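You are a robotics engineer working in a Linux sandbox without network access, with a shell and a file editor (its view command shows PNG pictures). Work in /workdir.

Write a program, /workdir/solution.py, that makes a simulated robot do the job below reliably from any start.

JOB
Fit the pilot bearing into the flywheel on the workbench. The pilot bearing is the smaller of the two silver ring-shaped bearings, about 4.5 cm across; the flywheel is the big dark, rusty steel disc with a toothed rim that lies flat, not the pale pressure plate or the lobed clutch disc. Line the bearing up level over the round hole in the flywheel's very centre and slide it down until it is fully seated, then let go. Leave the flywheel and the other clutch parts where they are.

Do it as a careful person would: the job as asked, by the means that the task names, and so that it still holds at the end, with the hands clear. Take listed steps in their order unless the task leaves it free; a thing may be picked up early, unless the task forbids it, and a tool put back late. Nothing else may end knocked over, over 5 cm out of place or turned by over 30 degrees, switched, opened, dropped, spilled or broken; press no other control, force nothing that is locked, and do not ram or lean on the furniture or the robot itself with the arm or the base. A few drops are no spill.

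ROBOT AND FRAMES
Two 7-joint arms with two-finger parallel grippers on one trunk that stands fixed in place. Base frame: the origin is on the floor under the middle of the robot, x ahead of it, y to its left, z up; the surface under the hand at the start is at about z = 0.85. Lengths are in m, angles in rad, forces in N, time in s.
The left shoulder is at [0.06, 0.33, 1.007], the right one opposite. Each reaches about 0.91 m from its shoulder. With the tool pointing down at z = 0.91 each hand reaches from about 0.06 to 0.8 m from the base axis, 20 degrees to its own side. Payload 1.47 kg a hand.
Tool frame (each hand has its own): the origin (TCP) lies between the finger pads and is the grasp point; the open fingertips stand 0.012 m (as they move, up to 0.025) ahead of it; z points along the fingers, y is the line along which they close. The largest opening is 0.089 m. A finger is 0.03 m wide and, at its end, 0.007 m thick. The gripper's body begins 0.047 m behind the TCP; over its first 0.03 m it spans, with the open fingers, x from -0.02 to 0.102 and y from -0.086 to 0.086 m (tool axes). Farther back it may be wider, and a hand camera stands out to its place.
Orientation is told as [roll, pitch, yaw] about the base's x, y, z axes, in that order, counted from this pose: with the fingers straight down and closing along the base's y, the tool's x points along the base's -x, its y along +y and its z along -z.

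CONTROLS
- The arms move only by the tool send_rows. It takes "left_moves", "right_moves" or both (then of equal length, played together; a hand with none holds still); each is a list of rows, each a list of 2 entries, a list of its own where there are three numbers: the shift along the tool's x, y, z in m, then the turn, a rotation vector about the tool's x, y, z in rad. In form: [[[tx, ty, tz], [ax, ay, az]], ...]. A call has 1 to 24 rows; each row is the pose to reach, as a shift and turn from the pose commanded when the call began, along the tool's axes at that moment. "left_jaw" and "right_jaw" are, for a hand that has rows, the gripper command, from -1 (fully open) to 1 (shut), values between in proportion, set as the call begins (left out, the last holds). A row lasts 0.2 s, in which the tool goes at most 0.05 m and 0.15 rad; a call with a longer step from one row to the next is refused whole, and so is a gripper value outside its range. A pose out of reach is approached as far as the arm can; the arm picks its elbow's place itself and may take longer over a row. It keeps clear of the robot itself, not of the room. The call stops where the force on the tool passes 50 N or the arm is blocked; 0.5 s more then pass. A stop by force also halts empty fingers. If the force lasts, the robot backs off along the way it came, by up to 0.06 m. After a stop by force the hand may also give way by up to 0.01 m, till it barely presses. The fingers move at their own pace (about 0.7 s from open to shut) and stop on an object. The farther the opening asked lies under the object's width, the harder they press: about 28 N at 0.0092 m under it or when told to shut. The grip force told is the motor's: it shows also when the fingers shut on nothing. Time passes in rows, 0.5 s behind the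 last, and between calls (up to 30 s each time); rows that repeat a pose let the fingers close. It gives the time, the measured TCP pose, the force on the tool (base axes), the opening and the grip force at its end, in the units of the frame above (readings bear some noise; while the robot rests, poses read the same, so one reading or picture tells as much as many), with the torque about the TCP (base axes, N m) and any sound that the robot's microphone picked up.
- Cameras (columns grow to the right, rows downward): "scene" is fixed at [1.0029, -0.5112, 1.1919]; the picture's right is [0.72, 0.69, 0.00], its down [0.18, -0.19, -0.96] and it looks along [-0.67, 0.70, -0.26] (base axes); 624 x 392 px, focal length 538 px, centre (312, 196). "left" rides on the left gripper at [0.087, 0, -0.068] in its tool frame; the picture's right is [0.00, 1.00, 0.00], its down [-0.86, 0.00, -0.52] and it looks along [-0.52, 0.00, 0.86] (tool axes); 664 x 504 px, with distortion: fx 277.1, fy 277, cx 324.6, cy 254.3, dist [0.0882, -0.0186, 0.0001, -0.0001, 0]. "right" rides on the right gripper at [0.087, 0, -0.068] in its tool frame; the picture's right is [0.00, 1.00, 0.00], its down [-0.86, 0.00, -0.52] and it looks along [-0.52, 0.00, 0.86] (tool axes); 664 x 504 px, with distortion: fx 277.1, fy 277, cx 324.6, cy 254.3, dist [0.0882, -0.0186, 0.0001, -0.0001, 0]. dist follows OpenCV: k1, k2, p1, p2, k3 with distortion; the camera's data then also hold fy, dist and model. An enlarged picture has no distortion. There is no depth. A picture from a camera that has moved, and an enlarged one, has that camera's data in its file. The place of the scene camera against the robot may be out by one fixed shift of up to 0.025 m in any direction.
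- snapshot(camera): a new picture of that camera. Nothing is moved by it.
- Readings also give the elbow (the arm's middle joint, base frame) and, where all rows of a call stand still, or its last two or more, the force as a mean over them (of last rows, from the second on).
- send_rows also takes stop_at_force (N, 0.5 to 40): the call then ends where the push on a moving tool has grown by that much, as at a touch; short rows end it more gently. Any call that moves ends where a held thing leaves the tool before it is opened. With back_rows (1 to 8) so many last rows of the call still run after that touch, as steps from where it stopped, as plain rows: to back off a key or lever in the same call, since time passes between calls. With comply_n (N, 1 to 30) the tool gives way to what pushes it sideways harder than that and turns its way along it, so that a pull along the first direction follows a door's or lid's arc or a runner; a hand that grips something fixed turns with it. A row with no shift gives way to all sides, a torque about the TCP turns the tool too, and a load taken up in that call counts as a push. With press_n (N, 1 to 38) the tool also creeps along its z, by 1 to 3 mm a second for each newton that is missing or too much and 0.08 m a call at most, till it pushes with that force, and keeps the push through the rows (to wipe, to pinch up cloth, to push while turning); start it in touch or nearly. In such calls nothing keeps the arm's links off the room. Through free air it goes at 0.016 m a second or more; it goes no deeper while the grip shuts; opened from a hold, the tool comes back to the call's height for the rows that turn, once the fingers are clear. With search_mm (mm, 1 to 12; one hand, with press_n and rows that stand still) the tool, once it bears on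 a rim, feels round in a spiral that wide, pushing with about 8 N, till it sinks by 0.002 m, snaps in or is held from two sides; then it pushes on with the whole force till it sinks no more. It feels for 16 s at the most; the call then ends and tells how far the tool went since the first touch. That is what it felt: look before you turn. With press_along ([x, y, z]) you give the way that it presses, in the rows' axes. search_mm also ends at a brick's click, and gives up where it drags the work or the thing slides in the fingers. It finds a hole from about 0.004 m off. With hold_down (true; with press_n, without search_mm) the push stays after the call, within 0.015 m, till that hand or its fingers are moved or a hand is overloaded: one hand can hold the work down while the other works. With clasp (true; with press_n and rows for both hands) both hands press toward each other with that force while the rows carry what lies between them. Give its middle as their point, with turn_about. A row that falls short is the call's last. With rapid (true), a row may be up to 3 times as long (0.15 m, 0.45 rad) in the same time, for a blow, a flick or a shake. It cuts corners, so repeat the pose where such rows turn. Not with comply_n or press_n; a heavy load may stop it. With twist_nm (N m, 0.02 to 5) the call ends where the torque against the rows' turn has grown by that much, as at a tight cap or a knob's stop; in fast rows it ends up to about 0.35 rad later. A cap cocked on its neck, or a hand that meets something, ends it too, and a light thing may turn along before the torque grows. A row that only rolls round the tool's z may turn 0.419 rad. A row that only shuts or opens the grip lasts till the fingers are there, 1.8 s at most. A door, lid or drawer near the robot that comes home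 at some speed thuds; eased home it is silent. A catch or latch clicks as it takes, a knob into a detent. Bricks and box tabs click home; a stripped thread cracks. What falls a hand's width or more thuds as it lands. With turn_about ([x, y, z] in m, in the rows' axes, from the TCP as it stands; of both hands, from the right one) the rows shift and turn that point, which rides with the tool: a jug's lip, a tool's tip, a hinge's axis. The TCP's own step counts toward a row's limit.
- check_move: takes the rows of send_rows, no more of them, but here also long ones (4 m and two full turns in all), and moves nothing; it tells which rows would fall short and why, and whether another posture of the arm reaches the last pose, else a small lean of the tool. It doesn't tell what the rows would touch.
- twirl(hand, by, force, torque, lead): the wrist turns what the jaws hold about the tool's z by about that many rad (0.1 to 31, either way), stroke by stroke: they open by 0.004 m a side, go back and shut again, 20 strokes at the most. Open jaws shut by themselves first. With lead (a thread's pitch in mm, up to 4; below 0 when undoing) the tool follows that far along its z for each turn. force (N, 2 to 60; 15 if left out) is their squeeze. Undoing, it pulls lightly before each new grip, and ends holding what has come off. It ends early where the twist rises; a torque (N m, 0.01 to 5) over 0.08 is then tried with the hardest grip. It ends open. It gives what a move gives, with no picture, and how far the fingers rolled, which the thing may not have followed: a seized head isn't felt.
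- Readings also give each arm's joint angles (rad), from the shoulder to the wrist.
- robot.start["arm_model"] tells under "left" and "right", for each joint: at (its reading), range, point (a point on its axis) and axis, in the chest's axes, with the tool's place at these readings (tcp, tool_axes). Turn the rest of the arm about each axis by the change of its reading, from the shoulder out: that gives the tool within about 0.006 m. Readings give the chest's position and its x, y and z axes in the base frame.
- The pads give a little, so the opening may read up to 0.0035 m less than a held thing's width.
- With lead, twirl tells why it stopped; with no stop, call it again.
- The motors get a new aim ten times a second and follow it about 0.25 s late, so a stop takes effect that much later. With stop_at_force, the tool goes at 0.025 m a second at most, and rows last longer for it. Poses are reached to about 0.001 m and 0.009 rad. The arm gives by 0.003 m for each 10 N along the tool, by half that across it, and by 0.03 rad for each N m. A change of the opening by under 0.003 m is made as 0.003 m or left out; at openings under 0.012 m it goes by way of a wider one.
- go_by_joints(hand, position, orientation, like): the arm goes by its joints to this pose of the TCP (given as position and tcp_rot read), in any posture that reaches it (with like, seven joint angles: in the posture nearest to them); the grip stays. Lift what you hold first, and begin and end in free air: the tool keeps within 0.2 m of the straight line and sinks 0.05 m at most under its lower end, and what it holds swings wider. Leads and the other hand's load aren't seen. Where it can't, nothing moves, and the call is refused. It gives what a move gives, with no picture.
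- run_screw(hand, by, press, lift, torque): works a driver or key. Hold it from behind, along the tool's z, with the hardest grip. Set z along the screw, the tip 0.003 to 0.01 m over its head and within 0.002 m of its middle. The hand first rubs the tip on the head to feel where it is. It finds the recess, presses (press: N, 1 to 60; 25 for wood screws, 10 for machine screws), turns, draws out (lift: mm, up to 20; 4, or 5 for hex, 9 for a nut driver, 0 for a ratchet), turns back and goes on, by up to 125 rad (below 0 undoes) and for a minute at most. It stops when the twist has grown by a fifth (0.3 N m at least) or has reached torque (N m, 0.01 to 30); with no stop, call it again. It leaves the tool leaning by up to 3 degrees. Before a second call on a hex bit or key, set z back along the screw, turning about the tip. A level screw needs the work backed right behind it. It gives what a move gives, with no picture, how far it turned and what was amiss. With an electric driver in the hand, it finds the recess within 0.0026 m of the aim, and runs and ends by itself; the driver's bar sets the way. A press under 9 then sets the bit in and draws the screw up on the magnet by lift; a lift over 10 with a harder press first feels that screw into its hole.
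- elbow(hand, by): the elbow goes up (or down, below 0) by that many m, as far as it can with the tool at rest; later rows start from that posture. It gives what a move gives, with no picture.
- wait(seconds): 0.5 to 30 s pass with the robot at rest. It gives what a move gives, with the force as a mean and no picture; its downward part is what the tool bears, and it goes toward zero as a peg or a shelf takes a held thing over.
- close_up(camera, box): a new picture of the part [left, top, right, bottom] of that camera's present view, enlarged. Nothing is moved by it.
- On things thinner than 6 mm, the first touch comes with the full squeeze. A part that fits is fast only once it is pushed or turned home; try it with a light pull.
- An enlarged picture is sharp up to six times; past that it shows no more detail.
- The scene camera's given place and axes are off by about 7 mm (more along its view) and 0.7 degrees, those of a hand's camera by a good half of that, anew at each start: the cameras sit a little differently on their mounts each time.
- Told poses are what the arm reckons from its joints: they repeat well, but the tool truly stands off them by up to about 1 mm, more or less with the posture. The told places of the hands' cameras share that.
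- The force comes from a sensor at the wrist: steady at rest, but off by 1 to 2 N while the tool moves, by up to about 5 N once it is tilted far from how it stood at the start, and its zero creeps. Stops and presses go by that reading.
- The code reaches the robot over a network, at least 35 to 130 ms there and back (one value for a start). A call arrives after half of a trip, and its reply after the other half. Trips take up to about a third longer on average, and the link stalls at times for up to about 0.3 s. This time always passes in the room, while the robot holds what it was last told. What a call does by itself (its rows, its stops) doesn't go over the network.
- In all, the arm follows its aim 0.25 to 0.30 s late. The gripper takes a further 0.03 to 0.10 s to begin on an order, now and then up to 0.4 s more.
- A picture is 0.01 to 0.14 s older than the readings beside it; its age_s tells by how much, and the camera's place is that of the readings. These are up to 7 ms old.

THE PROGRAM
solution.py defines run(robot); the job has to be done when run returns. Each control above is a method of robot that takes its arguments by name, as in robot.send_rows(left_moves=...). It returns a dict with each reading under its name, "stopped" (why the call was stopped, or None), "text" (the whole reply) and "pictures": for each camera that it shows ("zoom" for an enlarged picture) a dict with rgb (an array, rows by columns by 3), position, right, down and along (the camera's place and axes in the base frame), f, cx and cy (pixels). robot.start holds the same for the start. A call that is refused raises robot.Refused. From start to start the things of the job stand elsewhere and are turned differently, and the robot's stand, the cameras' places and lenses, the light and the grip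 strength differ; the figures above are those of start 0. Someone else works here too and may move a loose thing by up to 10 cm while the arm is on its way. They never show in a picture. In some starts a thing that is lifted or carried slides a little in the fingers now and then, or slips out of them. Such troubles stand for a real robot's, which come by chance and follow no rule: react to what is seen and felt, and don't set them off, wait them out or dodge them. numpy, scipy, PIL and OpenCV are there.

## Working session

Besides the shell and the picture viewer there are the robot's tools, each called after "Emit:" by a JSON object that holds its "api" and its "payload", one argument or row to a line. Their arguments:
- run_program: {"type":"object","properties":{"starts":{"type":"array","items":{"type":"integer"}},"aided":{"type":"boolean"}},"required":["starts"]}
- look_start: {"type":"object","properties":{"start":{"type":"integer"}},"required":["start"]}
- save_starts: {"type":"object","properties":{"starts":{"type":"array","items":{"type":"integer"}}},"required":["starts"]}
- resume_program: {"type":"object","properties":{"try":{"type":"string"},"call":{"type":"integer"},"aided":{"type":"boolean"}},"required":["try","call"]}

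Start 0 reads:
t: 0.0
left_position: [0.362, 0.1499, 1.1198]
left_tcp_rot: [0.0, 0.0, 0.0]
left_contact_force: [0.0, 0.0, 0.0]
left_torque: [0.0, 0.0, 0.0]
left_opening: 0.0887
left_gripper_force: 0.1
left_joint angles: [1.15, -0.469, -0.449, 1.997, -0.197, 1.574, -2.398]
left_elbow: [0.0441, 0.422, 1.2899]
right_position: [0.3497, -0.1762, 1.1474]
right_tcp_rot: [0.0, 0.0, 0.0]
right_contact_force: [0.0, 0.0, 0.0]
right_torque: [0.0, 0.0, 0.0]
right_opening: 0.0887
right_gripper_force: 0.1
right_joint angles: [1.136, -0.534, -0.435, 1.957, -0.218, 1.676, -2.409]
right_elbow: [0.0349, -0.437, 1.2841]
chest position: [-0.0001, -0.0, 1.0071]
chest axes: [[1.0, 0.0, 0.0], [0.0, 1.0, 0.0], [0.0, 0.0, 1.0]]
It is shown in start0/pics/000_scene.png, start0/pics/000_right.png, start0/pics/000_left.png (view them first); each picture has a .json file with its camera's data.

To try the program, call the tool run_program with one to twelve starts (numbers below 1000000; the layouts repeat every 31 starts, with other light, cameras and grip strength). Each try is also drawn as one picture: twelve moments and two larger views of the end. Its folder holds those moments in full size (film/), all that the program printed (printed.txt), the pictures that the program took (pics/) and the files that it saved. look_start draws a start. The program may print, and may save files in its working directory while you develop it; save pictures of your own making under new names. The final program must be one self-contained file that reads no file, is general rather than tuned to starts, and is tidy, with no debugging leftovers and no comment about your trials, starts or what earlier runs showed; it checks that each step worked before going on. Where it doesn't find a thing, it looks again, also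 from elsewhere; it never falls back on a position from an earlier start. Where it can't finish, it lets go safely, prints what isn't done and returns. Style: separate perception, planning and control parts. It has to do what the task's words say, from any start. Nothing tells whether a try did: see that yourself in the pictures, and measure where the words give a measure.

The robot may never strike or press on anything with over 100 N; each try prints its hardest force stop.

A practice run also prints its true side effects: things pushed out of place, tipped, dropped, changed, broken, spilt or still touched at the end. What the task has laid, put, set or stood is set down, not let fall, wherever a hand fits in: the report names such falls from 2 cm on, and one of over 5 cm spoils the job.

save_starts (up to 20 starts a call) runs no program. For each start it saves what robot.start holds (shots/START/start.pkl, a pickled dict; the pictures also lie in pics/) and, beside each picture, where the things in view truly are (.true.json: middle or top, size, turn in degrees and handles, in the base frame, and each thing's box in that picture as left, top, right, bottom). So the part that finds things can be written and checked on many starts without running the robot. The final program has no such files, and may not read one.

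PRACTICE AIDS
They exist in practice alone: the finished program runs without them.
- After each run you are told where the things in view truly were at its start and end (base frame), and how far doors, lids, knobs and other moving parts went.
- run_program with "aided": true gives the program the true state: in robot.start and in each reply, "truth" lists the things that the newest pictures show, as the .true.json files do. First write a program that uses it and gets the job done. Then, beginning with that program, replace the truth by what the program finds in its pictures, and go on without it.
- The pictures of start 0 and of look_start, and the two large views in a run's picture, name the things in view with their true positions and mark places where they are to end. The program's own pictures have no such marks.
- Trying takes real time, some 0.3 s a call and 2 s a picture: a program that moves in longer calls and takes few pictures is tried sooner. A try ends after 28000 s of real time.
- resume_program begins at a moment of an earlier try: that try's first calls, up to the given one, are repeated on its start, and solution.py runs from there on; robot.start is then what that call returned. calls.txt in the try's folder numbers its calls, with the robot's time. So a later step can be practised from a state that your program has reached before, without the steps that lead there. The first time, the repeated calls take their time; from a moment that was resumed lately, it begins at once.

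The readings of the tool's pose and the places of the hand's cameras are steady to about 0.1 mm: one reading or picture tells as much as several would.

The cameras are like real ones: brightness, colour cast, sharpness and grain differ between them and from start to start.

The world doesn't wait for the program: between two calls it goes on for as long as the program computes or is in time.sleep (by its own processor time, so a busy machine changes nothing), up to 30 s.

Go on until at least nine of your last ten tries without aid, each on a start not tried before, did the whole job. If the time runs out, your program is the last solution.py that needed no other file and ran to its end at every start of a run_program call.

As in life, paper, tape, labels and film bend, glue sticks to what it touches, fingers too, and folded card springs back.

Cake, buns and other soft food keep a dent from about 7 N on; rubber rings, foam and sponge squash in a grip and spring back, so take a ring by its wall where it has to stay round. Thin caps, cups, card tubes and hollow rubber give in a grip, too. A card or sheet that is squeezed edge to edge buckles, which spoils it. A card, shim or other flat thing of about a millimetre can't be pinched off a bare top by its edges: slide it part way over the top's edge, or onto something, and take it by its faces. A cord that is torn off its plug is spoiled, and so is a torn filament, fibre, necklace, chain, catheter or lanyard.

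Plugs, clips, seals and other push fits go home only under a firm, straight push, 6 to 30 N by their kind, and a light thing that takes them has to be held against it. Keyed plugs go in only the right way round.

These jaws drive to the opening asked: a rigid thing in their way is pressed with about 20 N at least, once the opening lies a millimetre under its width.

```bash
cd /workdir; ls -laR . | head -50; cat start0/pics/*.json; nproc; free -g
```

```text
.:
total 16
drwxr-xr-x  4 agent agent 4096 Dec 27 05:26 .
drwxr-xr-x 22 root  root  4096 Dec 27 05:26 ..
drwxr-xr-x  2 agent agent 4096 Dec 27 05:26 pics
drwxr-xr-x  3 agent agent 4096 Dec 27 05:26 start0

./pics:
total 8
drwxr-xr-x 2 agent agent 4096 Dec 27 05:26 .
drwxr-xr-x 4 agent agent 4096 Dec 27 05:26 ..

./start0:
total 12
drwxr-xr-x 3 agent agent 4096 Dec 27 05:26 .
drwxr-xr-x 4 agent agent 4096 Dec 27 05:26 ..
drwxr-xr-x 2 agent agent 4096 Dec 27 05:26 pics

./start0/pics:
total 1344
drwxr-xr-x 2 agent agent   4096 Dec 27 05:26 .
drwxr-xr-x 3 agent agent   4096 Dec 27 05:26 ..
-rw-r--r-- 1 agent agent    273 Jan  1  1970 000_left.json
-rw-r--r-- 1 agent agent 500505 Jan  1  1970 000_left.png
-rw-r--r-- 1 agent agent    276 Jan  1  1970 000_right.json
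-rw-r--r-- 1 agent agent 463117 Jan  1  1970 000_right.png
-rw-r--r-- 1 agent agent    196 Jan  1  1970 000_scene.json
-rw-r--r-- 1 agent agent 382227 Jan  1  1970 000_scene.png
{"position": [0.2745, 0.1492, 1.1864], "right": [-0.003, 1.0, 0.0004], "down": [0.8565, 0.0024, 0.5162], "along": [0.5162, 0.0019, -0.8565], "f": 277.1, "cx": 324.6, "cy": 254.3, "fy": 277.0, "dist": [0.0882, -0.0186, 0.0001, -0.0001, 0], "model": "radial", "age_s": 0.031}{"position": [0.2626, -0.1759, 1.2149], "right": [-0.0024, 1.0, -0.0006], "down": [0.8563, 0.0023, 0.5165], "along": [0.5165, 0.0008, -0.8563], "f": 277.1, "cx": 324.6, "cy": 254.3, "fy": 277.0, "dist": [0.0882, -0.0186, 0.0001, -0.0001, 0], "model": "radial", "age_s": 0.053}{"position": [1.0029, -0.5112, 1.1919], "right": [0.7217, 0.6922, 0.0], "down": [0.1815, -0.1893, -0.965], "along": [-0.668, 0.6964, -0.2623], "f": 538.5, "cx": 312.0, "cy": 196.0, "age_s": 0.104}2
               total        used        free      shared  buff/cache   available
Mem:               3           0           3           0           0           3
Swap:              0           0           0
```

View /workdir/start0/pics/000_scene.png

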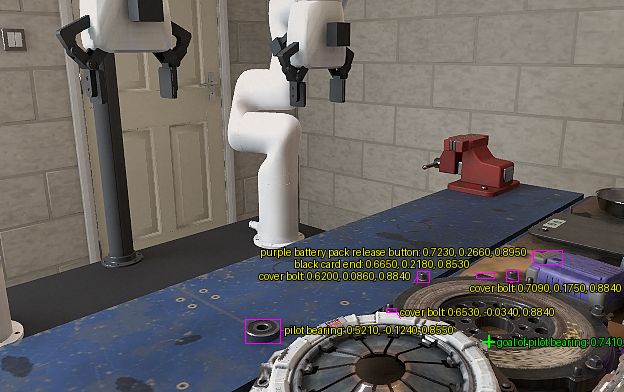

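View /workdir/start0/pics/000_left.png

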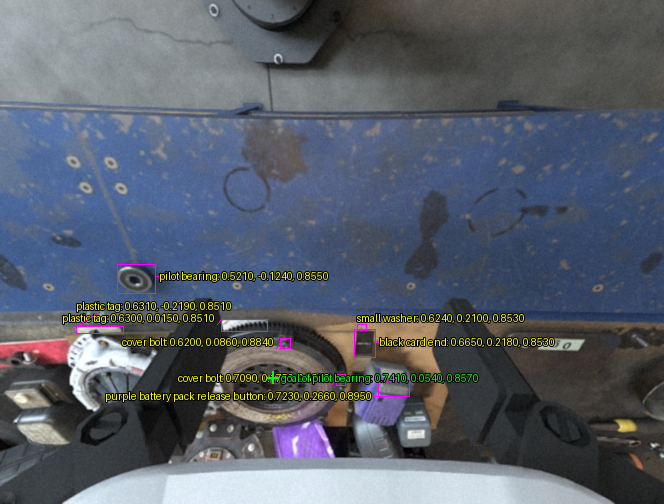

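View /workdir/start0/pics/000_right.png

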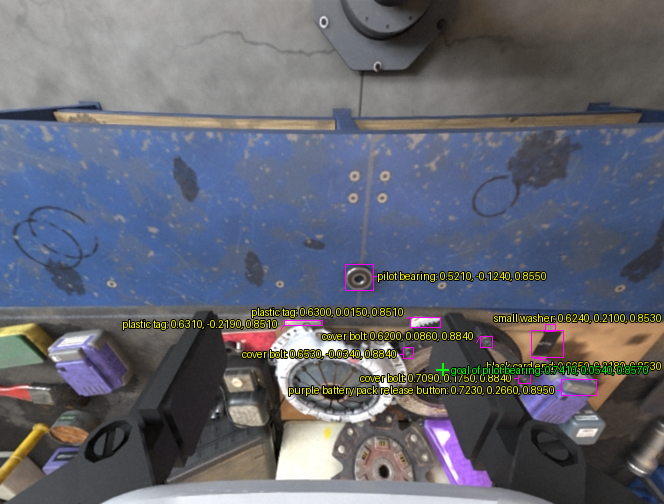

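Emit:
{"api": "save_starts", "payload": {
  "starts": [0,1,2,3,4,5,6,7,8,9,10,11,12,13,14,15,16,17,18,19]
}}

```text
shots/0: start.pkl, pics/000_scene.true.json, pics/000_right.true.json, pics/000_left.true.json
shots/1: start.pkl, pics/000_scene.true.json, pics/000_right.true.json, pics/000_left.true.json
shots/2: start.pkl, pics/000_scene.true.json, pics/000_right.true.json, pics/000_left.true.json
shots/3: start.pkl, pics/000_scene.true.json, pics/000_right.true.json, pics/000_left.true.json
shots/4: start.pkl, pics/000_scene.true.json, pics/000_right.true.json, pics/000_left.true.json
shots/5: start.pkl, pics/000_scene.true.json, pics/000_right.true.json, pics/000_left.true.json
shots/6: start.pkl, pics/000_scene.true.json, pics/000_right.true.json, pics/000_left.true.json
shots/7: start.pkl, pics/000_scene.true.json, pics/000_right.true.json, pics/000_left.true.json
shots/8: start.pkl, pics/000_scene.true.json, pics/000_right.true.json, pics/000_left.true.json
shots/9: start.pkl, pics/000_scene.true.json, pics/000_right.true.json, pics/000_left.true.json
shots/10: start.pkl, pics/000_scene.true.json, pics/000_right.true.json, pics/000_left.true.json
shots/11: start.pkl, pics/000_scene.true.json, pics/000_right.true.json, pics/000_left.true.json
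shots/12: start.pkl, pics/000_scene.true.json, pics/000_right.true.json, pics/000_left.true.json
shots/13: start.pkl, pics/000_scene.true.json, pics/000_right.true.json, pics/000_left.true.json
shots/14: start.pkl, pics/000_scene.true.json, pics/000_right.true.json, pics/000_left.true.json
shots/15: start.pkl, pics/000_scene.true.json, pics/000_right.true.json, pics/000_left.true.json
shots/16: start.pkl, pics/000_scene.true.json, pics/000_right.true.json, pics/000_left.true.json
shots/17: start.pkl, pics/000_scene.true.json, pics/000_right.true.json, pics/000_left.true.json
shots/18: start.pkl, pics/000_scene.true.json, pics/000_right.true.json, pics/000_left.true.json
shots/19: start.pkl, pics/000_scene.true.json, pics/000_right.true.json, pics/000_left.true.json
```

```bash
cd /workdir; ls -la shots/0 shots/0/pics; cat shots/0/pics/000_scene.true.json; echo; cat shots/0/pics/000_right.true.json; echo; python3 -c "
import pickle
s=pickle.load(open('shots/0/start.pkl','rb'))
for k,v in s.items():
    if k=='pictures':
        for c,p in v.items(): print(c,{a:(b if a!='rgb' else b.shape) for a,b in p.items()})
    else: print(k,repr(v))
import cv2,scipy,numpy,sys;print(cv2.__version__,scipy.__version__,numpy.__version__,sys.version)
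"; pip list 2>/dev/null
```

```text
shots/0:
total 2696
drwxr-xr-x  3 agent agent    4096 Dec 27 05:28 .
drwxr-xr-x 22 agent agent    4096 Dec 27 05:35 ..
drwxr-xr-x  2 agent agent    4096 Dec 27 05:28 pics
-rw-r--r--  1 agent agent 2746616 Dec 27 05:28 start.pkl

shots/0/pics:
total 1380
drwxr-xr-x 2 agent agent   4096 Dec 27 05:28 .
drwxr-xr-x 3 agent agent   4096 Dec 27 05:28 ..
-rw-r--r-- 1 agent agent    273 Jan  1  1970 000_left.json
-rw-r--r-- 1 agent agent 521476 Jan  1  1970 000_left.png
-rw-r--r-- 1 agent agent   1711 Jan  1  1970 000_left.true.json
-rw-r--r-- 1 agent agent    276 Jan  1  1970 000_right.json
-rw-r--r-- 1 agent agent 471482 Jan  1  1970 000_right.png
-rw-r--r-- 1 agent agent   1741 Jan  1  1970 000_right.true.json
-rw-r--r-- 1 agent agent    196 Jan  1  1970 000_scene.json
-rw-r--r-- 1 agent agent 380004 Jan  1  1970 000_scene.png
-rw-r--r-- 1 agent agent   1654 Jan  1  1970 000_scene.true.json
{"time_s": 0.0, "things": [{"name": "pilot bearing", "centre": [0.521, -0.124, 0.855], "size": [0.044, 0.044, 0.011], "yaw": -13.0, "tilt": 0, "foot_top_z": [0.85, 0.861], "box": [245, 319, 280, 343]}, {"name": "flywheel's centre bore", "top": [0.741, 0.054, 0.857], "size": [0.045, 0.045], "yaw": -90.0}, {"name": "cover bolt", "centre": [0.62, 0.086, 0.884], "size": [0.016, 0.016, 0.026], "yaw": -90.0, "tilt": 0, "foot_top_z": [0.871, 0.897], "box": [417, 271, 429, 282]}, {"name": "small washer", "centre": [0.624, 0.21, 0.853], "size": [0.014, 0.014, 0.001], "yaw": -90.0, "tilt": 0, "foot_top_z": [0.853, 0.854]}, {"name": "plastic tag", "centre": [0.63, 0.015, 0.851], "size": [0.077, 0.039, 0.001], "yaw": -90.0, "tilt": 0, "foot_top_z": [0.85, 0.851]}, {"name": "black card end", "centre": [0.665, 0.218, 0.853], "moves": "turns", "axis": [0.0, -1.0, 0.0],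 "pivot": [0.697, 0.216, 0.853], "now": 0.0, "shut_open": [0.0, 150.0], "box": [476, 273, 494, 278]}, {"name": "plastic tag", "centre": [0.631, -0.219, 0.851], "size": [0.068, 0.021, 0.001], "yaw": -90.0, "tilt": 0, "foot_top_z": [0.85, 0.851]}, {"name": "cover bolt", "centre": [0.653, -0.034, 0.884], "size": [0.016, 0.016, 0.026], "yaw": -90.0, "tilt": 0, "foot_top_z": [0.871, 0.897], "box": [386, 308, 396, 312]}, {"name": "cover bolt", "centre": [0.709, 0.175, 0.884], "size": [0.016, 0.016, 0.026], "yaw": -90.0, "tilt": 0, "foot_top_z": [0.871, 0.897], "box": [506, 270, 518, 281]}, {"name": "purple battery pack release button", "centre": [0.723, 0.266, 0.895], "moves": "slides", "axis": [0.0, -0.01, -1.0], "now": -0.0, "shut_open": [0.0, 0.003], "box": [533, 250, 562, 264]}]}
{"time_s": 0.0, "things": [{"name": "pilot bearing", "centre": [0.521, -0.124, 0.855], "size": [0.044, 0.044, 0.011], "yaw": -13.0, "tilt": 0, "foot_top_z": [0.85, 0.861], "box": [345, 264, 373, 290]}, {"name": "flywheel's centre bore", "top": [0.741, 0.054, 0.857], "size": [0.045, 0.045], "yaw": -90.0}, {"name": "cover bolt", "centre": [0.62, 0.086, 0.884], "size": [0.016, 0.016, 0.026], "yaw": -90.0, "tilt": 0, "foot_top_z": [0.871, 0.897], "box": [480, 336, 492, 347]}, {"name": "small washer", "centre": [0.624, 0.21, 0.853], "size": [0.014, 0.014, 0.001], "yaw": -90.0, "tilt": 0, "foot_top_z": [0.853, 0.854], "box": [545, 324, 555, 331]}, {"name": "plastic tag", "centre": [0.63, 0.015, 0.851], "size": [0.077, 0.039, 0.001], "yaw": -90.0, "tilt": 0, "foot_top_z": [0.85, 0.851], "box": [410, 317, 440, 327]}, {"name": "black card end", "centre": [0.665, 0.218, 0.853], "moves": "turns", "axis": [0.0, -1.0, 0.0], "pivot": [0.697, 0.216, 0.853], "now": 0.0, "shut_open": [0.0, 150.0], "box": [531, 330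, 563, 357]}, {"name": "plastic tag", "centre": [0.631, -0.219, 0.851], "size": [0.068, 0.021, 0.001], "yaw": -90.0, "tilt": 0, "foot_top_z": [0.85, 0.851], "box": [284, 320, 322, 325]}, {"name": "cover bolt", "centre": [0.653, -0.034, 0.884], "size": [0.016, 0.016, 0.026], "yaw": -90.0, "tilt": 0, "foot_top_z": [0.871, 0.897], "box": [403, 347, 413, 358]}, {"name": "cover bolt", "centre": [0.709, 0.175, 0.884], "size": [0.016, 0.016, 0.026], "yaw": -90.0, "tilt": 0, "foot_top_z": [0.871, 0.897], "box": [518, 372, 530, 383]}, {"name": "purple battery pack release button", "centre": [0.723, 0.266, 0.895], "moves": "slides", "axis": [0.0, -0.01, -1.0], "now": -0.0, "shut_open": [0.0, 0.003], "box": [561, 379, 596, 395]}]}
stopped None
text 't: 0.0\nleft_position: [0.362, 0.1499, 1.1198]\nleft_tcp_rot: [0.0, 0.0, 0.0]\nleft_contact_force: [0.0, 0.0, 0.0]\nleft_torque: [0.0, 0.0, 0.0]\nleft_opening: 0.0887\nleft_gripper_force: 0.1\nleft_joint angles: [1.15, -0.469, -0.449, 1.997, -0.197, 1.574, -2.398]\nleft_elbow: [0.0441, 0.422, 1.2899]\nright_position: [0.3497, -0.1762, 1.1474]\nright_tcp_rot: [0.0, 0.0, 0.0]\nright_contact_force: [0.0, 0.0, 0.0]\nright_torque: [0.0, 0.0, 0.0]\nright_opening: 0.0887\nright_gripper_force: 0.1\nright_joint angles: [1.136, -0.534, -0.435, 1.957, -0.218, 1.676, -2.409]\nright_elbow: [0.0349, -0.437, 1.2841]\nchest position: [-0.0001, -0.0, 1.0071]\nchest axes: [[1.0, 0.0, 0.0], [0.0, 1.0, 0.0], [0.0, 0.0, 1.0]]'
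t 0.0
left_position [0.362, 0.1499, 1.1198]
left_tcp_rot [0.0, 0.0, 0.0]
left_contact_force [0.0, 0.0, 0.0]
left_torque [0.0, 0.0, 0.0]
left_opening 0.0887
left_gripper_force 0.1
left_joint angles [1.15, -0.469, -0.449, 1.997, -0.197, 1.574, -2.398]
left_elbow [0.0441, 0.422, 1.2899]
right_position [0.3497, -0.1762, 1.1474]
right_tcp_rot [0.0, 0.0, 0.0]
right_contact_force [0.0, 0.0, 0.0]
right_torque [0.0, 0.0, 0.0]
right_opening 0.0887
right_gripper_force 0.1
right_joint angles [1.136, -0.534, -0.435, 1.957, -0.218, 1.676, -2.409]
right_elbow [0.0349, -0.437, 1.2841]
chest position [-0.0001, -0.0, 1.0071]
chest axes [[1.0, 0.0, 0.0], [0.0, 1.0, 0.0], [0.0, 0.0, 1.0]]
scene {'position': array([ 1.0029, -0.5112,  1.1919]), 'right': array([0.7217, 0.6922, 0.    ]), 'down': array([ 0.1815, -0.1893, -0.965 ]), 'along': array([-0.668 ,  0.6964, -0.2623]), 'f': 538.5, 'cx': 312.0, 'cy': 196.0, 'age_s': 0.104, 'rgb': (392, 624, 3)}
right {'position': array([ 0.2626, -0.1759,  1.2149]), 'right': array([-2.4e-03,  1.0e+00, -6.0e-04]), 'down': array([0.8563, 0.0023, 0.5165]), 'along': array([ 5.165e-01,  8.000e-04, -8.563e-01]), 'f': 277.1, 'cx': 324.6, 'cy': 254.3, 'fy': 277.0, 'dist': array([ 0.0882, -0.0186,  0.0001, -0.0001,  0.    ]), 'model': 'radial', 'age_s': 0.053, 'rgb': (504, 664, 3)}
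left {'position': array([0.2745, 0.1492, 1.1864]), 'right': array([-3.e-03,  1.e+00,  4.e-04]), 'down': array([0.8565, 0.0024, 0.5162]), 'along': array([ 0.5162,  0.0019, -0.8565]), 'f': 277.1, 'cx': 324.6, 'cy': 254.3, 'fy': 277.0, 'dist': array([ 0.0882, -0.0186,  0.0001, -0.0001,  0.    ]), 'model': 'radial', 'age_s': 0.031, 'rgb': (504, 664, 3)}
arm_model {'left': {'at': [1.14982, -0.46967, -0.44855, 1.99735, -0.19775, 1.57359, -2.39721], 'range': [[-3.05433, 3.05433], [-2.02458, 2.05949], [-3.05433, 3.05433], [-0.05236, 3.15905], [-3.05433, 3.05433], [-1.65806, 3.10669], [-3.05433, 3.05433]], 'point': [[0.06, 0.33, 0.0], [0.06, 0.33, 0.0], [0.0058, 0.451, 0.2613], [0.0438, 0.4218, 0.2827], [0.306, 0.2012, 0.3595], [0.306, 0.2012, 0.3595], [0.3619, 0.1498, 0.2625]], 'axis': [[0.0, 0.0, -1.0], [0.9127, 0.4086, 0.0], [0.1849, -0.4131, -0.8917], [0.6644, 0.7211, -0.1963], [-0.7358, 0.6773, -0.0024], [0.6773, 0.7358, 0.0002], [0.0001, -0.0004, 1.0]], 'slides': [False, False, False, False, False, False, False], 'tcp': [0.3619, 0.1498, 0.1127], 'tool_axes': [[-1.0, -0.0004, 0.0001], [-0.0004, 1.0, 0.0004], [-0.0001, 0.0004, -1.0]]}, 'right': {'at': [1.13621, -0.53355, -0.43459, 1.95617, -0.21747, 1.67482, -2.40873], 'range': [[-3.05433, 3.05433], [-2.02458, 2.05949], [-3.05433, 3.05433], [-0.05236, 3.15905], [-3.05433, 3.05433], [-1.65806, 3.10669], [-3.05433, 3.05433]], 'point': [[0.06, -0.33, 0.0], [0.06, -0.33, 0.0], [-0.0027, -0.4652, 0.2523], [0.0346, -0.4373, 0.2765], [0.293, -0.2269, 0.3873], [0.293, -0.2269, 0.3873], [0.3495, -0.1761, 0.2903]], 'axis': [[0.0, 0.0, 1.0], [-0.9071, 0.421, 0.0], [-0.2141, -0.4613, 0.861], [-0.6702, 0.7107, 0.2141], [0.739, 0.6657, 0.1038], [-0.6692, 0.7431, -0.0005], [0.0003, -0.0005, -1.0]], 'slides': [False, False, False, False, False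, False, False], 'tcp': [0.3496, -0.1762, 0.1405], 'tool_axes': [[-1.0, -0.0003, -0.0003], [-0.0003, 1.0, -0.0005], [0.0003, -0.0005, -1.0]]}}
4.12.0 1.16.1 2.3.5 3.13.15 (main, Aug  5 2026, 12:25:43) [GCC 15.3.0]
```

Emit:
{"api": "save_starts", "payload": {
  "starts": [20,21,22,23,24,25,26,27,28,29,30]
}}

```text
shots/20: start.pkl, pics/000_scene.true.json, pics/000_right.true.json, pics/000_left.true.json
shots/21: start.pkl, pics/000_scene.true.json, pics/000_right.true.json, pics/000_left.true.json
shots/22: start.pkl, pics/000_scene.true.json, pics/000_right.true.json, pics/000_left.true.json
shots/23: start.pkl, pics/000_scene.true.json, pics/000_right.true.json, pics/000_left.true.json
shots/24: start.pkl, pics/000_scene.true.json, pics/000_right.true.json, pics/000_left.true.json
shots/25: start.pkl, pics/000_scene.true.json, pics/000_right.true.json, pics/000_left.true.json
shots/26: start.pkl, pics/000_scene.true.json, pics/000_right.true.json, pics/000_left.true.json
shots/27: start.pkl, pics/000_scene.true.json, pics/000_right.true.json, pics/000_left.true.json
shots/28: start.pkl, pics/000_scene.true.json, pics/000_right.true.json, pics/000_left.true.json
shots/29: start.pkl, pics/000_scene.true.json, pics/000_right.true.json, pics/000_left.true.json
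shots/30: start.pkl, pics/000_scene.true.json, pics/000_right.true.json, pics/000_left.true.json
```

```bash
cd /workdir; cat > tab.py <<'E'
import json,pickle,glob,numpy as np
for s in range(31):
    try: st=pickle.load(open(f'shots/{s}/start.pkl','rb'))
    except Exception: continue
    th={}
    for c in ('scene','left','right'):
        for t in json.load(open(f'shots/{s}/pics/000_{c}.true.json'))['things']:
            th.setdefault(t['name'],t)
            if t['name']=='pilot bearing' and 'box' in t: th.setdefault('vis',[]).append(c[0])
    b=th.get('pilot bearing',{});f=th.get("flywheel's centre bore",{})
    print(s,b.get('centre'),b.get('size'),b.get('foot_top_z'),f.get('top'),f.get('size'),th.get('vis'),st['left_position'],st['right_position'],st['left_tcp_rot'],np.round(st['pictures']['scene']['position'],2), st['chest position'])
    print('    ',[k for k in th if k not in('vis','pilot bearing')])
E
python3 tab.py
```

```text
0 [0.521, -0.124, 0.855] [0.044, 0.044, 0.011] [0.85, 0.861] [0.741, 0.054, 0.857] [0.045, 0.045] ['s', 'l', 'r'] [0.362, 0.1499, 1.1198] [0.3497, -0.1762, 1.1474] [0.0, 0.0, 0.0] [ 1.   -0.51  1.19] [-0.0001, -0.0, 1.0071]
     ["flywheel's centre bore", 'cover bolt', 'small washer', 'plastic tag', 'black card end', 'purple battery pack release button']
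1 [0.535, 0.075, 0.855] [0.044, 0.044, 0.011] [0.85, 0.861] [0.741, -0.046, 0.857] [0.045, 0.045] ['s', 'l', 'r'] [0.3443, 0.1869, 1.1344] [0.3752, -0.114, 1.1492] [-0.002, -0.002, 0.0] [ 0.86 -0.55  1.29] [0.0001, -0.0002, 1.0069]
     ["flywheel's centre bore", 'cover bolt', 'plastic tag', 'small washer', 'black card end', 'parts scale tare button', 'purple battery pack release button']
2 [0.512, 0.286, 0.855] [0.044, 0.044, 0.011] [0.85, 0.861] [0.691, 0.054, 0.857] [0.045, 0.045] ['s', 'l', 'r'] [0.2679, 0.6723, 1.0802] [0.3821, -0.0855, 1.0759] [0.002, 0.0, 0.0] [ 0.72 -0.52  1.18] [0.0, -0.0, 1.0071]
     ["flywheel's centre bore", 'vice jaw', 'vice screw bar', 'cover bolt', 'plastic tag', 'pressure plate', 'spare cover bolt', 'flywheel', 'cardboard sheet', 'terminal clamp bolt', 'small washer', 'red box flap']
3 [0.453, -0.013, 0.855] [0.044, 0.044, 0.011] [0.85, 0.861] [0.741, 0.054, 0.857] [0.045, 0.045] ['s', 'l', 'r'] [0.366, 0.1395, 1.1346] [0.3587, -0.1573, 1.0919] [0.0, 0.0, 0.0] [ 1.02 -0.49  1.21] [-0.0002, 0.0001, 1.0069]
     ["flywheel's centre bore", 'cover bolt', 'plastic tag', 'small washer', 'black card end', 'pressure plate', 'terminal clamp bolt', 'red box flap', 'battery terminal clamp', 'purple battery pack release button', 'round cream release button']
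4 [0.548, 0.003, 0.855] [0.044, 0.044, 0.011] [0.85, 0.861] [0.791, 0.054, 0.857] [0.045, 0.045] ['s', 'l', 'r'] [0.4075, 0.2192, 1.1026] [0.4195, -0.1952, 1.0793] [0.0, -0.002, 0.0] [ 1.09 -0.42  1.23] [-0.0, -0.0001, 1.007]
     ["flywheel's centre bore", 'plastic tag', 'cover bolt', 'small washer', 'black card end', 'terminal clamp bolt', 'red box flap', 'pressure plate', 'battery terminal clamp', 'round cream release button', 'purple battery pack release button', 'flattened wiper sleeve']
5 [0.426, 0.003, 0.855] [0.044, 0.044, 0.011] [0.85, 0.861] [0.791, -0.046, 0.857] [0.045, 0.045] ['s', 'l', 'r'] [0.3578, 0.1587, 1.1319] [0.3694, -0.1286, 1.0998] [0.0, 0.0, 0.0] [ 0.93 -0.58  1.29] [0.0002, 0.0001, 1.007]
     ["flywheel's centre bore", 'cover bolt', 'plastic tag', 'small washer']
6 [0.388, 0.258, 0.855] [0.044, 0.044, 0.011] [0.85, 0.861] [0.741, 0.054, 0.857] [0.045, 0.045] ['s', 'l', 'r'] [0.3412, 0.3123, 1.1176] [0.3904, -0.0287, 1.0892] [0.0, 0.0, 0.0] [ 0.8 -0.5  1.3] [0.0002, -0.0, 1.007]
     ["flywheel's centre bore", 'cover bolt', 'plastic tag', 'small washer', 'pressure plate', 'parts scale tare button', 'flywheel', 'black card end', 'purple battery pack release button', 'cardboard sheet']
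7 [0.491, 0.098, 0.855] [0.044, 0.044, 0.011] [0.85, 0.861] [0.741, 0.004, 0.857] [0.045, 0.045] ['s', 'l', 'r'] [0.3622, 0.1497, 1.1553] [0.3692, -0.1301, 1.0848] [0.002, -0.002, 0.0] [1.14 0.24 1.28] [-0.0, -0.0, 1.0071]
     ["flywheel's centre bore", 'cover bolt', 'plastic tag', 'small washer', 'pressure plate', 'black card end', 'flywheel', 'purple battery pack release button']
8 [0.453, -0.03, 0.855] [0.044, 0.044, 0.011] [0.85, 0.861] [0.741, 0.004, 0.857] [0.045, 0.045] ['s', 'l', 'r'] [0.4204, 0.1939, 1.0769] [0.3517, -0.1709, 1.1032] [0.0, 0.0, 0.0] [0.96 0.53 1.25] [-0.0002, 0.0001, 1.0069]
     ["flywheel's centre bore", 'small washer', 'cover bolt', 'black card end', 'purple battery pack release button', 'parts scale tare button', 'flattened wiper sleeve', 'plastic tag', 'purple battery pack', 'flywheel', 'pressure plate']
9 [0.399, -0.021, 0.855] [0.044, 0.044, 0.011] [0.85, 0.861] [0.691, -0.046, 0.857] [0.045, 0.045] ['s', 'l', 'r'] [0.3606, 0.1514, 1.1088] [0.3509, -0.1731, 1.112] [0.002, 0.0, -0.003] [0.94 0.5  1.21] [0.0001, -0.0001, 1.0069]
     ["flywheel's centre bore", 'small washer', 'cover bolt', 'plastic tag', 'black card end', 'purple battery pack release button', 'pressure plate', 'flattened wiper sleeve', 'purple battery pack', 'flywheel']
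10 [0.443, 0.066, 0.855] [0.044, 0.044, 0.011] [0.85, 0.861] [0.691, 0.004, 0.857] [0.045, 0.045] ['s', 'l', 'r'] [0.3977, 0.2368, 1.0781] [0.3712, -0.1233, 1.1073] [0.0, -0.002, 0.0] [1.09 0.28 1.31] [0.0, -0.0001, 1.007]
     ["flywheel's centre bore", 'small washer', 'black card end', 'cover bolt', 'purple battery pack release button', 'parts scale tare button', 'plastic tag', 'flattened wiper sleeve', 'purple battery pack', 'pressure plate', 'flywheel']
11 [0.428, 0.077, 0.855] [0.044, 0.044, 0.011] [0.85, 0.861] [0.791, -0.046, 0.857] [0.045, 0.045] ['s', 'l', 'r'] [0.3634, 0.146, 1.1241] [0.3752, -0.1131, 1.1255] [0.0, 0.0, 0.0] [1.11 0.39 1.33] [0.0, -0.0001, 1.0069]
     ["flywheel's centre bore", 'cover bolt', 'plastic tag', 'small washer', 'black card end']
12 [0.38, 0.143, 0.855] [0.044, 0.044, 0.011] [0.85, 0.861] [0.691, 0.004, 0.857] [0.045, 0.045] ['s', 'l', 'r'] [0.3375, 0.1978, 1.1265] [0.3817, -0.087, 1.0888] [-0.002, 0.0, 0.002] [1.1  0.34 1.2 ] [0.0001, 0.0, 1.007]
     ["flywheel's centre bore", 'cover bolt', 'plastic tag', 'small washer', 'pressure plate', 'flywheel', 'black card end', 'purple battery pack release button', 'cardboard sheet', 'parts scale tare button', 'flattened wiper sleeve', 'oily cardboard']
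13 [0.377, -0.084, 0.855] [0.044, 0.044, 0.011] [0.85, 0.861] [0.741, 0.004, 0.857] [0.045, 0.045] ['s', 'l', 'r'] [0.3592, 0.1567, 1.1026] [0.3568, -0.1599, 1.1396] [0.0, 0.0, 0.0] [ 1.04 -0.4   1.32] [0.0, -0.0, 1.007]
     ["flywheel's centre bore", 'cover bolt', 'small washer', 'black card end', 'plastic tag', 'purple battery pack release button', 'flattened wiper sleeve', 'parts scale tare button']
14 [0.41, 0.186, 0.855] [0.044, 0.044, 0.011] [0.85, 0.861] [0.741, 0.054, 0.857] [0.045, 0.045] ['s', 'l', 'r'] [0.3405, 0.1932, 1.1576] [0.3884, -0.0532, 1.1045] [0.0, 0.0, 0.0] [0.7  0.77 1.25] [-0.0, -0.0001, 1.0071]
     ["flywheel's centre bore", 'cover bolt', 'plastic tag', 'small washer', 'pressure plate', 'flywheel', 'black card end']
15 [0.492, 0.247, 0.855] [0.044, 0.044, 0.011] [0.85, 0.861] [0.741, 0.004, 0.857] [0.045, 0.045] ['s', 'l', 'r'] [0.3017, 0.2503, 1.1674] [0.3803, -0.0915, 1.072] [0.0, 0.0, 0.002] [1.09 0.5  1.25] [-0.0001, 0.0, 1.0071]
     ["flywheel's centre bore", 'cover bolt', 'plastic tag', 'small washer', 'pressure plate', 'flywheel', 'black card end', 'cardboard sheet']
16 [0.358, 0.053, 0.855] [0.044, 0.044, 0.011] [0.85, 0.861] [0.741, -0.046, 0.857] [0.045, 0.045] ['s', 'l', 'r'] [0.3437, 0.1881, 1.1537] [0.3691, -0.1297, 1.0778] [-0.002, 0.003, 0.002] [1.14 0.26 1.31] [-0.0001, 0.0, 1.0071]
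     ["flywheel's centre bore", 'cover bolt', 'plastic tag', 'small washer', 'pressure plate', 'flywheel', 'black card end', 'parts scale tare button']
17 [0.522, 0.153, 0.855] [0.044, 0.044, 0.011] [0.85, 0.861] [0.741, -0.046, 0.857] [0.045, 0.045] ['s', 'l', 'r'] [0.3516, 0.1731, 1.1197] [0.3617, -0.1493, 1.0979] [0.0, -0.002, 0.0] [1.15 0.33 1.19] [0.0, 0.0, 1.007]
     ["flywheel's centre bore", 'cover bolt', 'plastic tag', 'small washer', 'black card end', 'purple battery pack release button', 'pressure plate']
18 [0.389, -0.218, 0.855] [0.044, 0.044, 0.011] [0.85, 0.861] [0.741, 0.004, 0.857] [0.045, 0.045] ['s', 'l', 'r'] [0.3844, 0.0762, 1.1141] [0.3816, -0.261, 1.0901] [0.0, 0.0, 0.0] [1.13 0.21 1.25] [-0.0001, -0.0001, 1.007]
     ["flywheel's centre bore", 'cover bolt', 'plastic tag', 'small washer', 'black card end', 'terminal clamp bolt', 'red box flap', 'battery terminal clamp', 'pressure plate', 'round cream release button', 'purple battery pack release button', 'flywheel']
19 [0.403, 0.023, 0.855] [0.044, 0.044, 0.011] [0.85, 0.861] [0.741, 0.054, 0.857] [0.045, 0.045] ['s', 'l', 'r'] [0.4147, 0.2057, 1.0892] [0.3753, -0.1109, 1.1296] [0.002, 0.002, 0.0] [1.1  0.42 1.19] [0.0, 0.0001, 1.0069]
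     ["flywheel's centre bore", 'cover bolt', 'small washer', 'black card end', 'purple battery pack release button', 'plastic tag', 'flattened wiper sleeve', 'parts scale tare button', 'purple battery pack', 'flywheel', 'pressure plate', 'oily cardboard']
20 [0.383, 0.09, 0.855] [0.044, 0.044, 0.011] [0.85, 0.861] [0.691, -0.046, 0.857] [0.045, 0.045] ['s', 'l', 'r'] [0.3636, 0.1455, 1.0898] [0.371, -0.1273, 1.1513] [0.002, 0.0, -0.002] [ 0.81 -0.58  1.3 ] [-0.0001, 0.0, 1.0071]
     ["flywheel's centre bore", 'small washer', 'cover bolt', 'black card end', 'purple battery pack release button', 'plastic tag', 'parts scale tare button', 'flattened wiper sleeve', 'purple battery pack', 'pressure plate', 'flywheel']
21 [0.389, -0.058, 0.855] [0.044, 0.044, 0.011] [0.85, 0.861] [0.741, 0.004, 0.857] [0.045, 0.045] ['s', 'l', 'r'] [0.3738, 0.1162, 1.0901] [0.3569, -0.1617, 1.1103] [0.0, 0.0, -0.002] [1.15 0.28 1.14] [0.0, -0.0001, 1.007]
     ["flywheel's centre bore", 'cover bolt', 'small washer', 'black card end', 'plastic tag', 'purple battery pack release button', 'flattened wiper sleeve', 'pressure plate', 'flywheel']
22 [0.405, 0.071, 0.855] [0.044, 0.044, 0.011] [0.85, 0.861] [0.741, 0.054, 0.857] [0.045, 0.045] ['s', 'l', 'r'] [0.4097, 0.2159, 1.0816] [0.3835, -0.0773, 1.0985] [0.0, -0.002, 0.0] [1.14 0.37 1.18] [-0.0001, -0.0001, 1.007]
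     ["flywheel's centre bore", 'small washer', 'cover bolt', 'black card end', 'plastic tag', 'purple battery pack release button', 'flattened wiper sleeve', 'parts scale tare button', 'pressure plate', 'purple battery pack', 'flywheel']
23 [0.56, -0.11, 0.855] [0.044, 0.044, 0.011] [0.85, 0.861] [0.741, 0.054, 0.857] [0.045, 0.045] ['s', 'l', 'r'] [0.3745, 0.1149, 1.0949] [0.3436, -0.1883, 1.1638] [0.0, 0.0, 0.002] [1.15 0.25 1.23] [-0.0, 0.0001, 1.0071]
     ["flywheel's centre bore", 'cover bolt', 'small washer', 'plastic tag', 'black card end', 'purple battery pack release button', 'flywheel', 'flattened wiper sleeve']
24 [0.459, 0.033, 0.855] [0.044, 0.044, 0.011] [0.85, 0.861] [0.741, 0.004, 0.857] [0.045, 0.045] ['s', 'l', 'r'] [0.3663, 0.1385, 1.0911] [0.3736, -0.1171, 1.1703] [0.0, -0.002, -0.002] [0.93 0.57 1.22] [-0.0, -0.0, 1.0069]
     ["flywheel's centre bore", 'cover bolt', 'small washer', 'black card end', 'plastic tag', 'purple battery pack release button', 'flattened wiper sleeve']
25 [0.311, 0.084, 0.855] [0.044, 0.044, 0.011] [0.85, 0.861] [0.691, 0.054, 0.857] [0.045, 0.045] ['s', 'l', 'r'] [0.4001, 0.2331, 1.1087] [0.3692, -0.1299, 1.1337] [0.0, -0.002, 0.0] [ 1.   -0.42  1.13] [-0.0001, 0.0, 1.007]
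     ["flywheel's centre bore", 'small washer', 'cover bolt', 'black card end', 'purple battery pack release button', 'plastic tag', 'flattened wiper sleeve', 'parts scale tare button', 'purple battery pack', 'pressure plate', 'flywheel']
26 [0.33, 0.034, 0.855] [0.044, 0.044, 0.011] [0.85, 0.861] [0.741, -0.046, 0.857] [0.045, 0.045] ['s', 'l', 'r'] [0.3733, 0.1195, 1.1669] [0.4227, -0.1882, 1.078] [0.0, 0.0, 0.0] [1.09 0.35 1.22] [0.0001, 0.0002, 1.0069]
     ["flywheel's centre bore", 'cover bolt', 'plastic tag', 'pressure plate', 'small washer', 'flywheel', 'cardboard sheet', 'terminal clamp bolt', 'red box flap', 'round cream release button', 'black card end', 'battery terminal clamp']
27 [0.365, -0.043, 0.855] [0.044, 0.044, 0.011] [0.85, 0.861] [0.741, 0.004, 0.857] [0.045, 0.045] ['s', 'l', 'r'] [0.3604, 0.1544, 1.1351] [0.3395, -0.1951, 1.1116] [0.0, 0.002, 0.003] [1.15 0.19 1.27] [-0.0, -0.0, 1.007]
     ["flywheel's centre bore", 'cover bolt', 'small washer', 'plastic tag', 'black card end', 'purple battery pack release button']
28 [0.34, -0.004, 0.855] [0.044, 0.044, 0.011] [0.85, 0.861] [0.741, 0.004, 0.857] [0.045, 0.045] ['s', 'l', 'r'] [0.3698, 0.1299, 1.0921] [0.3723, -0.1209, 1.1168] [0.0, 0.0, 0.0] [1.14 0.17 1.32] [-0.0, 0.0, 1.0071]
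     ["flywheel's centre bore", 'cover bolt', 'small washer', 'plastic tag', 'black card end', 'purple battery pack release button', 'flattened wiper sleeve', 'pressure plate']
29 [0.344, -0.088, 0.855] [0.044, 0.044, 0.011] [0.85, 0.861] [0.741, 0.004, 0.857] [0.045, 0.045] ['s', 'l', 'r'] [0.3711, 0.1265, 1.0711] [0.4027, -0.2277, 1.0901] [0.005, 0.0, 0.0] [1.06 0.32 1.33] [-0.0001, 0.0002, 1.0069]
     ["flywheel's centre bore", 'cover bolt', 'plastic tag', 'small washer', 'black card end', 'pressure plate', 'terminal clamp bolt', 'red box flap', 'battery terminal clamp', 'purple battery pack release button', 'round cream release button', 'flattened wiper sleeve']
30 [0.373, 0.147, 0.855] [0.044, 0.044, 0.011] [0.85, 0.861] [0.691, -0.046, 0.857] [0.045, 0.045] ['s', 'l', 'r'] [0.3465, 0.1821, 1.1211] [0.3668, -0.1369, 1.1536] [0.0, 0.0, 0.0] [0.72 0.69 1.26] [-0.0002, 0.0001, 1.0071]
     ["flywheel's centre bore", 'cover bolt', 'small washer', 'plastic tag', 'black card end', 'parts scale tare button', 'purple battery pack release button', 'pressure plate', 'flattened wiper sleeve', 'flywheel', 'purple battery pack']
```

```bash
cd /workdir; cat > sheet.py <<'E'
import cv2,numpy as np,sys
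def sheet(files,out,cols,scale=1.0,labels=None):
    ims=[cv2.imread(f) if isinstance(f,str) else f for f in files]
    h=max(i.shape[0] for i in ims);w=max(i.shape[1] for i in ims)
    rows=(len(ims)+cols-1)//cols
    S=np.zeros((rows*h,cols*w,3),np.uint8)
    for k,i in enumerate(ims):
        i=i.copy()
        if labels: cv2.putText(i,str(labels[k]),(5,22),0,0.7,(0,255,255),2)
        S[k//cols*h:k//cols*h+i.shape[0],k%cols*w:k%cols*w+i.shape[1]]=i
    if scale!=1: S=cv2.resize(S,None,fx=scale,fy=scale,interpolation=cv2.INTER_AREA if scale<1 else cv2.INTER_CUBIC)
    cv2.imwrite(out,S)
E
mkdir -p v; python3 -c "
from sheet import *
ss=[1,2,6,7,8,12,14,15,16]
sheet([f'shots/{s}/pics/000_scene.png' for s in ss],'v/a.png',3,labels=ss)
sheet([f'shots/{s}/pics/000_left.png' for s in ss],'v/b.png',3,0.9,labels=ss)
"; python3 - <<'E'
import json
for s in (12,):
  for c in ('scene','left'):
    for t in json.load(open(f'/workdir/shots/{s}/pics/000_{c}.true.json'))['things']: print(c,t)
E
```

```text
scene {'name': 'pilot bearing', 'centre': [0.38, 0.143, 0.855], 'size': [0.044, 0.044, 0.011], 'yaw': 80.0, 'tilt': 0, 'foot_top_z': [0.85, 0.861], 'box': [383, 252, 413, 270]}
scene {'name': "flywheel's centre bore", 'top': [0.691, 0.004, 0.857], 'size': [0.045, 0.045], 'yaw': -90.0}
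scene {'name': 'cover bolt', 'centre': [0.603, -0.084, 0.884], 'size': [0.016, 0.016, 0.026], 'yaw': -90.0, 'tilt': 0, 'foot_top_z': [0.871, 0.897], 'box': [179, 266, 192, 278]}
scene {'name': 'cover bolt', 'centre': [0.57, 0.036, 0.884], 'size': [0.016, 0.016, 0.026], 'yaw': -90.0, 'tilt': 0, 'foot_top_z': [0.871, 0.897], 'box': [272, 273, 284, 285]}
scene {'name': 'plastic tag', 'centre': [0.58, -0.035, 0.851], 'size': [0.077, 0.039, 0.001], 'yaw': -90.0, 'tilt': 0, 'foot_top_z': [0.85, 0.851]}
scene {'name': 'plastic tag', 'centre': [0.581, -0.269, 0.851], 'size': [0.068, 0.021, 0.001], 'yaw': -90.0, 'tilt': 0, 'foot_top_z': [0.85, 0.851]}
scene {'name': 'small washer', 'centre': [0.574, 0.16, 0.853], 'size': [0.014, 0.014, 0.001], 'yaw': -90.0, 'tilt': 0, 'foot_top_z': [0.853, 0.854], 'box': [362, 324, 374, 331]}
scene {'name': 'pressure plate', 'centre': [0.686, -0.211, 0.894], 'size': [0.264, 0.258, 0.043], 'yaw': -90.0, 'tilt': 8, 'foot_top_z': [0.855, 0.933], 'box': [50, 238, 173, 315]}
scene {'name': 'flywheel', 'centre': [0.691, 0.004, 0.875], 'size': [0.274, 0.274, 0.036], 'yaw': -90.0, 'tilt': 0, 'foot_top_z': [0.858, 0.893], 'box': [96, 267, 324, 392]}
scene {'name': 'black card end', 'centre': [0.615, 0.168, 0.853], 'moves': 'turns', 'axis': [0.0, -1.0, 0.0], 'pivot': [0.647, 0.166, 0.853], 'now': 0.0, 'shut_open': [0.0, 150.0], 'box': [341, 329, 385, 356]}
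scene {'name': 'cover bolt', 'centre': [0.659, 0.125, 0.884], 'size': [0.016, 0.016, 0.026], 'yaw': -90.0, 'tilt': 0, 'foot_top_z': [0.871, 0.897], 'box': [305, 321, 320, 335]}
scene {'name': 'purple battery pack release button', 'centre': [0.673, 0.216, 0.895], 'moves': 'slides', 'axis': [0.0, -0.01, -1.0], 'now': -0.0, 'shut_open': [0.0, 0.003], 'box': [366, 336, 418, 366]}
scene {'name': 'cardboard sheet', 'centre': [0.725, -0.087, 0.855], 'size': [0.478, 0.289, 0.005], 'yaw': -90.0, 'tilt': 0, 'foot_top_z': [0.853, 0.858], 'box': [88, 271, 359, 392]}
scene {'name': 'parts scale tare button', 'centre': [0.589, 0.42, 0.869], 'handles': [[0.589, 0.42, 0.871]], 'moves': 'slides', 'axis': [0.0, 0.0, -1.0], 'now': -0.0, 'shut_open': [0.0, 0.002], 'box': [605, 372, 624, 385]}
scene {'name': 'flattened wiper sleeve', 'centre': [0.68, 0.166, 0.853], 'size': [0.033, 0.067, 0.001], 'yaw': -90.0, 'tilt': 0, 'foot_top_z': [0.853, 0.854]}
scene {'name': 'oily cardboard', 'centre': [0.715, 0.025, 0.851], 'size': [0.63, 0.32, 0.003], 'yaw': -90.0, 'tilt': 0, 'foot_top_z': [0.85, 0.853], 'box': [322, 317, 528, 392]}
left {'name': 'pilot bearing', 'centre': [0.38, 0.143, 0.855], 'size': [0.044, 0.044, 0.011], 'yaw': 80.0, 'tilt': 0, 'foot_top_z': [0.85, 0.861], 'box': [266, 181, 302, 217]}
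left {'name': "flywheel's centre bore", 'top': [0.691, 0.004, 0.857], 'size': [0.045, 0.045], 'yaw': -90.0}
left {'name': 'cover bolt', 'centre': [0.603, -0.084, 0.884], 'size': [0.016, 0.016, 0.026], 'yaw': -90.0, 'tilt': 0, 'foot_top_z': [0.871, 0.897], 'box': [138, 337, 151, 348]}
left {'name': 'cover bolt', 'centre': [0.57, 0.036, 0.884], 'size': [0.016, 0.016, 0.026], 'yaw': -90.0, 'tilt': 0, 'foot_top_z': [0.871, 0.897], 'box': [220, 321, 226, 331]}
left {'name': 'plastic tag', 'centre': [0.58, -0.035, 0.851], 'size': [0.077, 0.039, 0.001], 'yaw': -90.0, 'tilt': 0, 'foot_top_z': [0.85, 0.851], 'box': [158, 303, 185, 314]}
left {'name': 'plastic tag', 'centre': [0.581, -0.269, 0.851], 'size': [0.068, 0.021, 0.001], 'yaw': -90.0, 'tilt': 0, 'foot_top_z': [0.85, 0.851], 'box': [7, 310, 57, 317]}
left {'name': 'small washer', 'centre': [0.574, 0.16, 0.853], 'size': [0.014, 0.014, 0.001], 'yaw': -90.0, 'tilt': 0, 'foot_top_z': [0.853, 0.854], 'box': [299, 307, 308, 314]}
left {'name': 'pressure plate', 'centre': [0.686, -0.211, 0.894], 'size': [0.264, 0.258, 0.043], 'yaw': -90.0, 'tilt': 8, 'foot_top_z': [0.855, 0.933], 'box': [-2, 310, 148, 419]}
left {'name': 'flywheel', 'centre': [0.691, 0.004, 0.875], 'size': [0.274, 0.274, 0.036], 'yaw': -90.0, 'tilt': 0, 'foot_top_z': [0.858, 0.893], 'box': [134, 304, 295, 420]}
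left {'name': 'black card end', 'centre': [0.615, 0.168, 0.853], 'moves': 'turns', 'axis': [0.0, -1.0, 0.0], 'pivot': [0.647, 0.166, 0.853], 'now': 0.0, 'shut_open': [0.0, 150.0], 'box': [300, 314, 318, 342]}
left {'name': 'cover bolt', 'centre': [0.659, 0.125, 0.884], 'size': [0.016, 0.016, 0.026], 'yaw': -90.0, 'tilt': 0, 'foot_top_z': [0.871, 0.897], 'box': [279, 359, 288, 369]}
left {'name': 'purple battery pack release button', 'centre': [0.673, 0.216, 0.895], 'moves': 'slides', 'axis': [0.0, -0.01, -1.0], 'now': -0.0, 'shut_open': [0.0, 0.003], 'box': [321, 364, 352, 379]}
left {'name': 'cardboard sheet', 'centre': [0.725, -0.087, 0.855], 'size': [0.478, 0.289, 0.005], 'yaw': -90.0, 'tilt': 0, 'foot_top_z': [0.853, 0.858], 'box': [-7, 312, 302, 424]}
left {'name': 'parts scale tare button', 'centre': [0.589, 0.42, 0.869], 'handles': [[0.589, 0.42, 0.871]], 'moves': 'slides', 'axis': [0.0, 0.0, -1.0], 'now': -0.0, 'shut_open': [0.0, 0.002]}
left {'name': 'flattened wiper sleeve', 'centre': [0.68, 0.166, 0.853], 'size': [0.033, 0.067, 0.001], 'yaw': -90.0, 'tilt': 0, 'foot_top_z': [0.853, 0.854], 'box': [300, 342, 318, 366]}
left {'name': 'oily cardboard', 'centre': [0.715, 0.025, 0.851], 'size': [0.63, 0.32, 0.003], 'yaw': -90.0, 'tilt': 0, 'foot_top_z': [0.85, 0.853], 'box': [244, 301, 416, 417]}
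```

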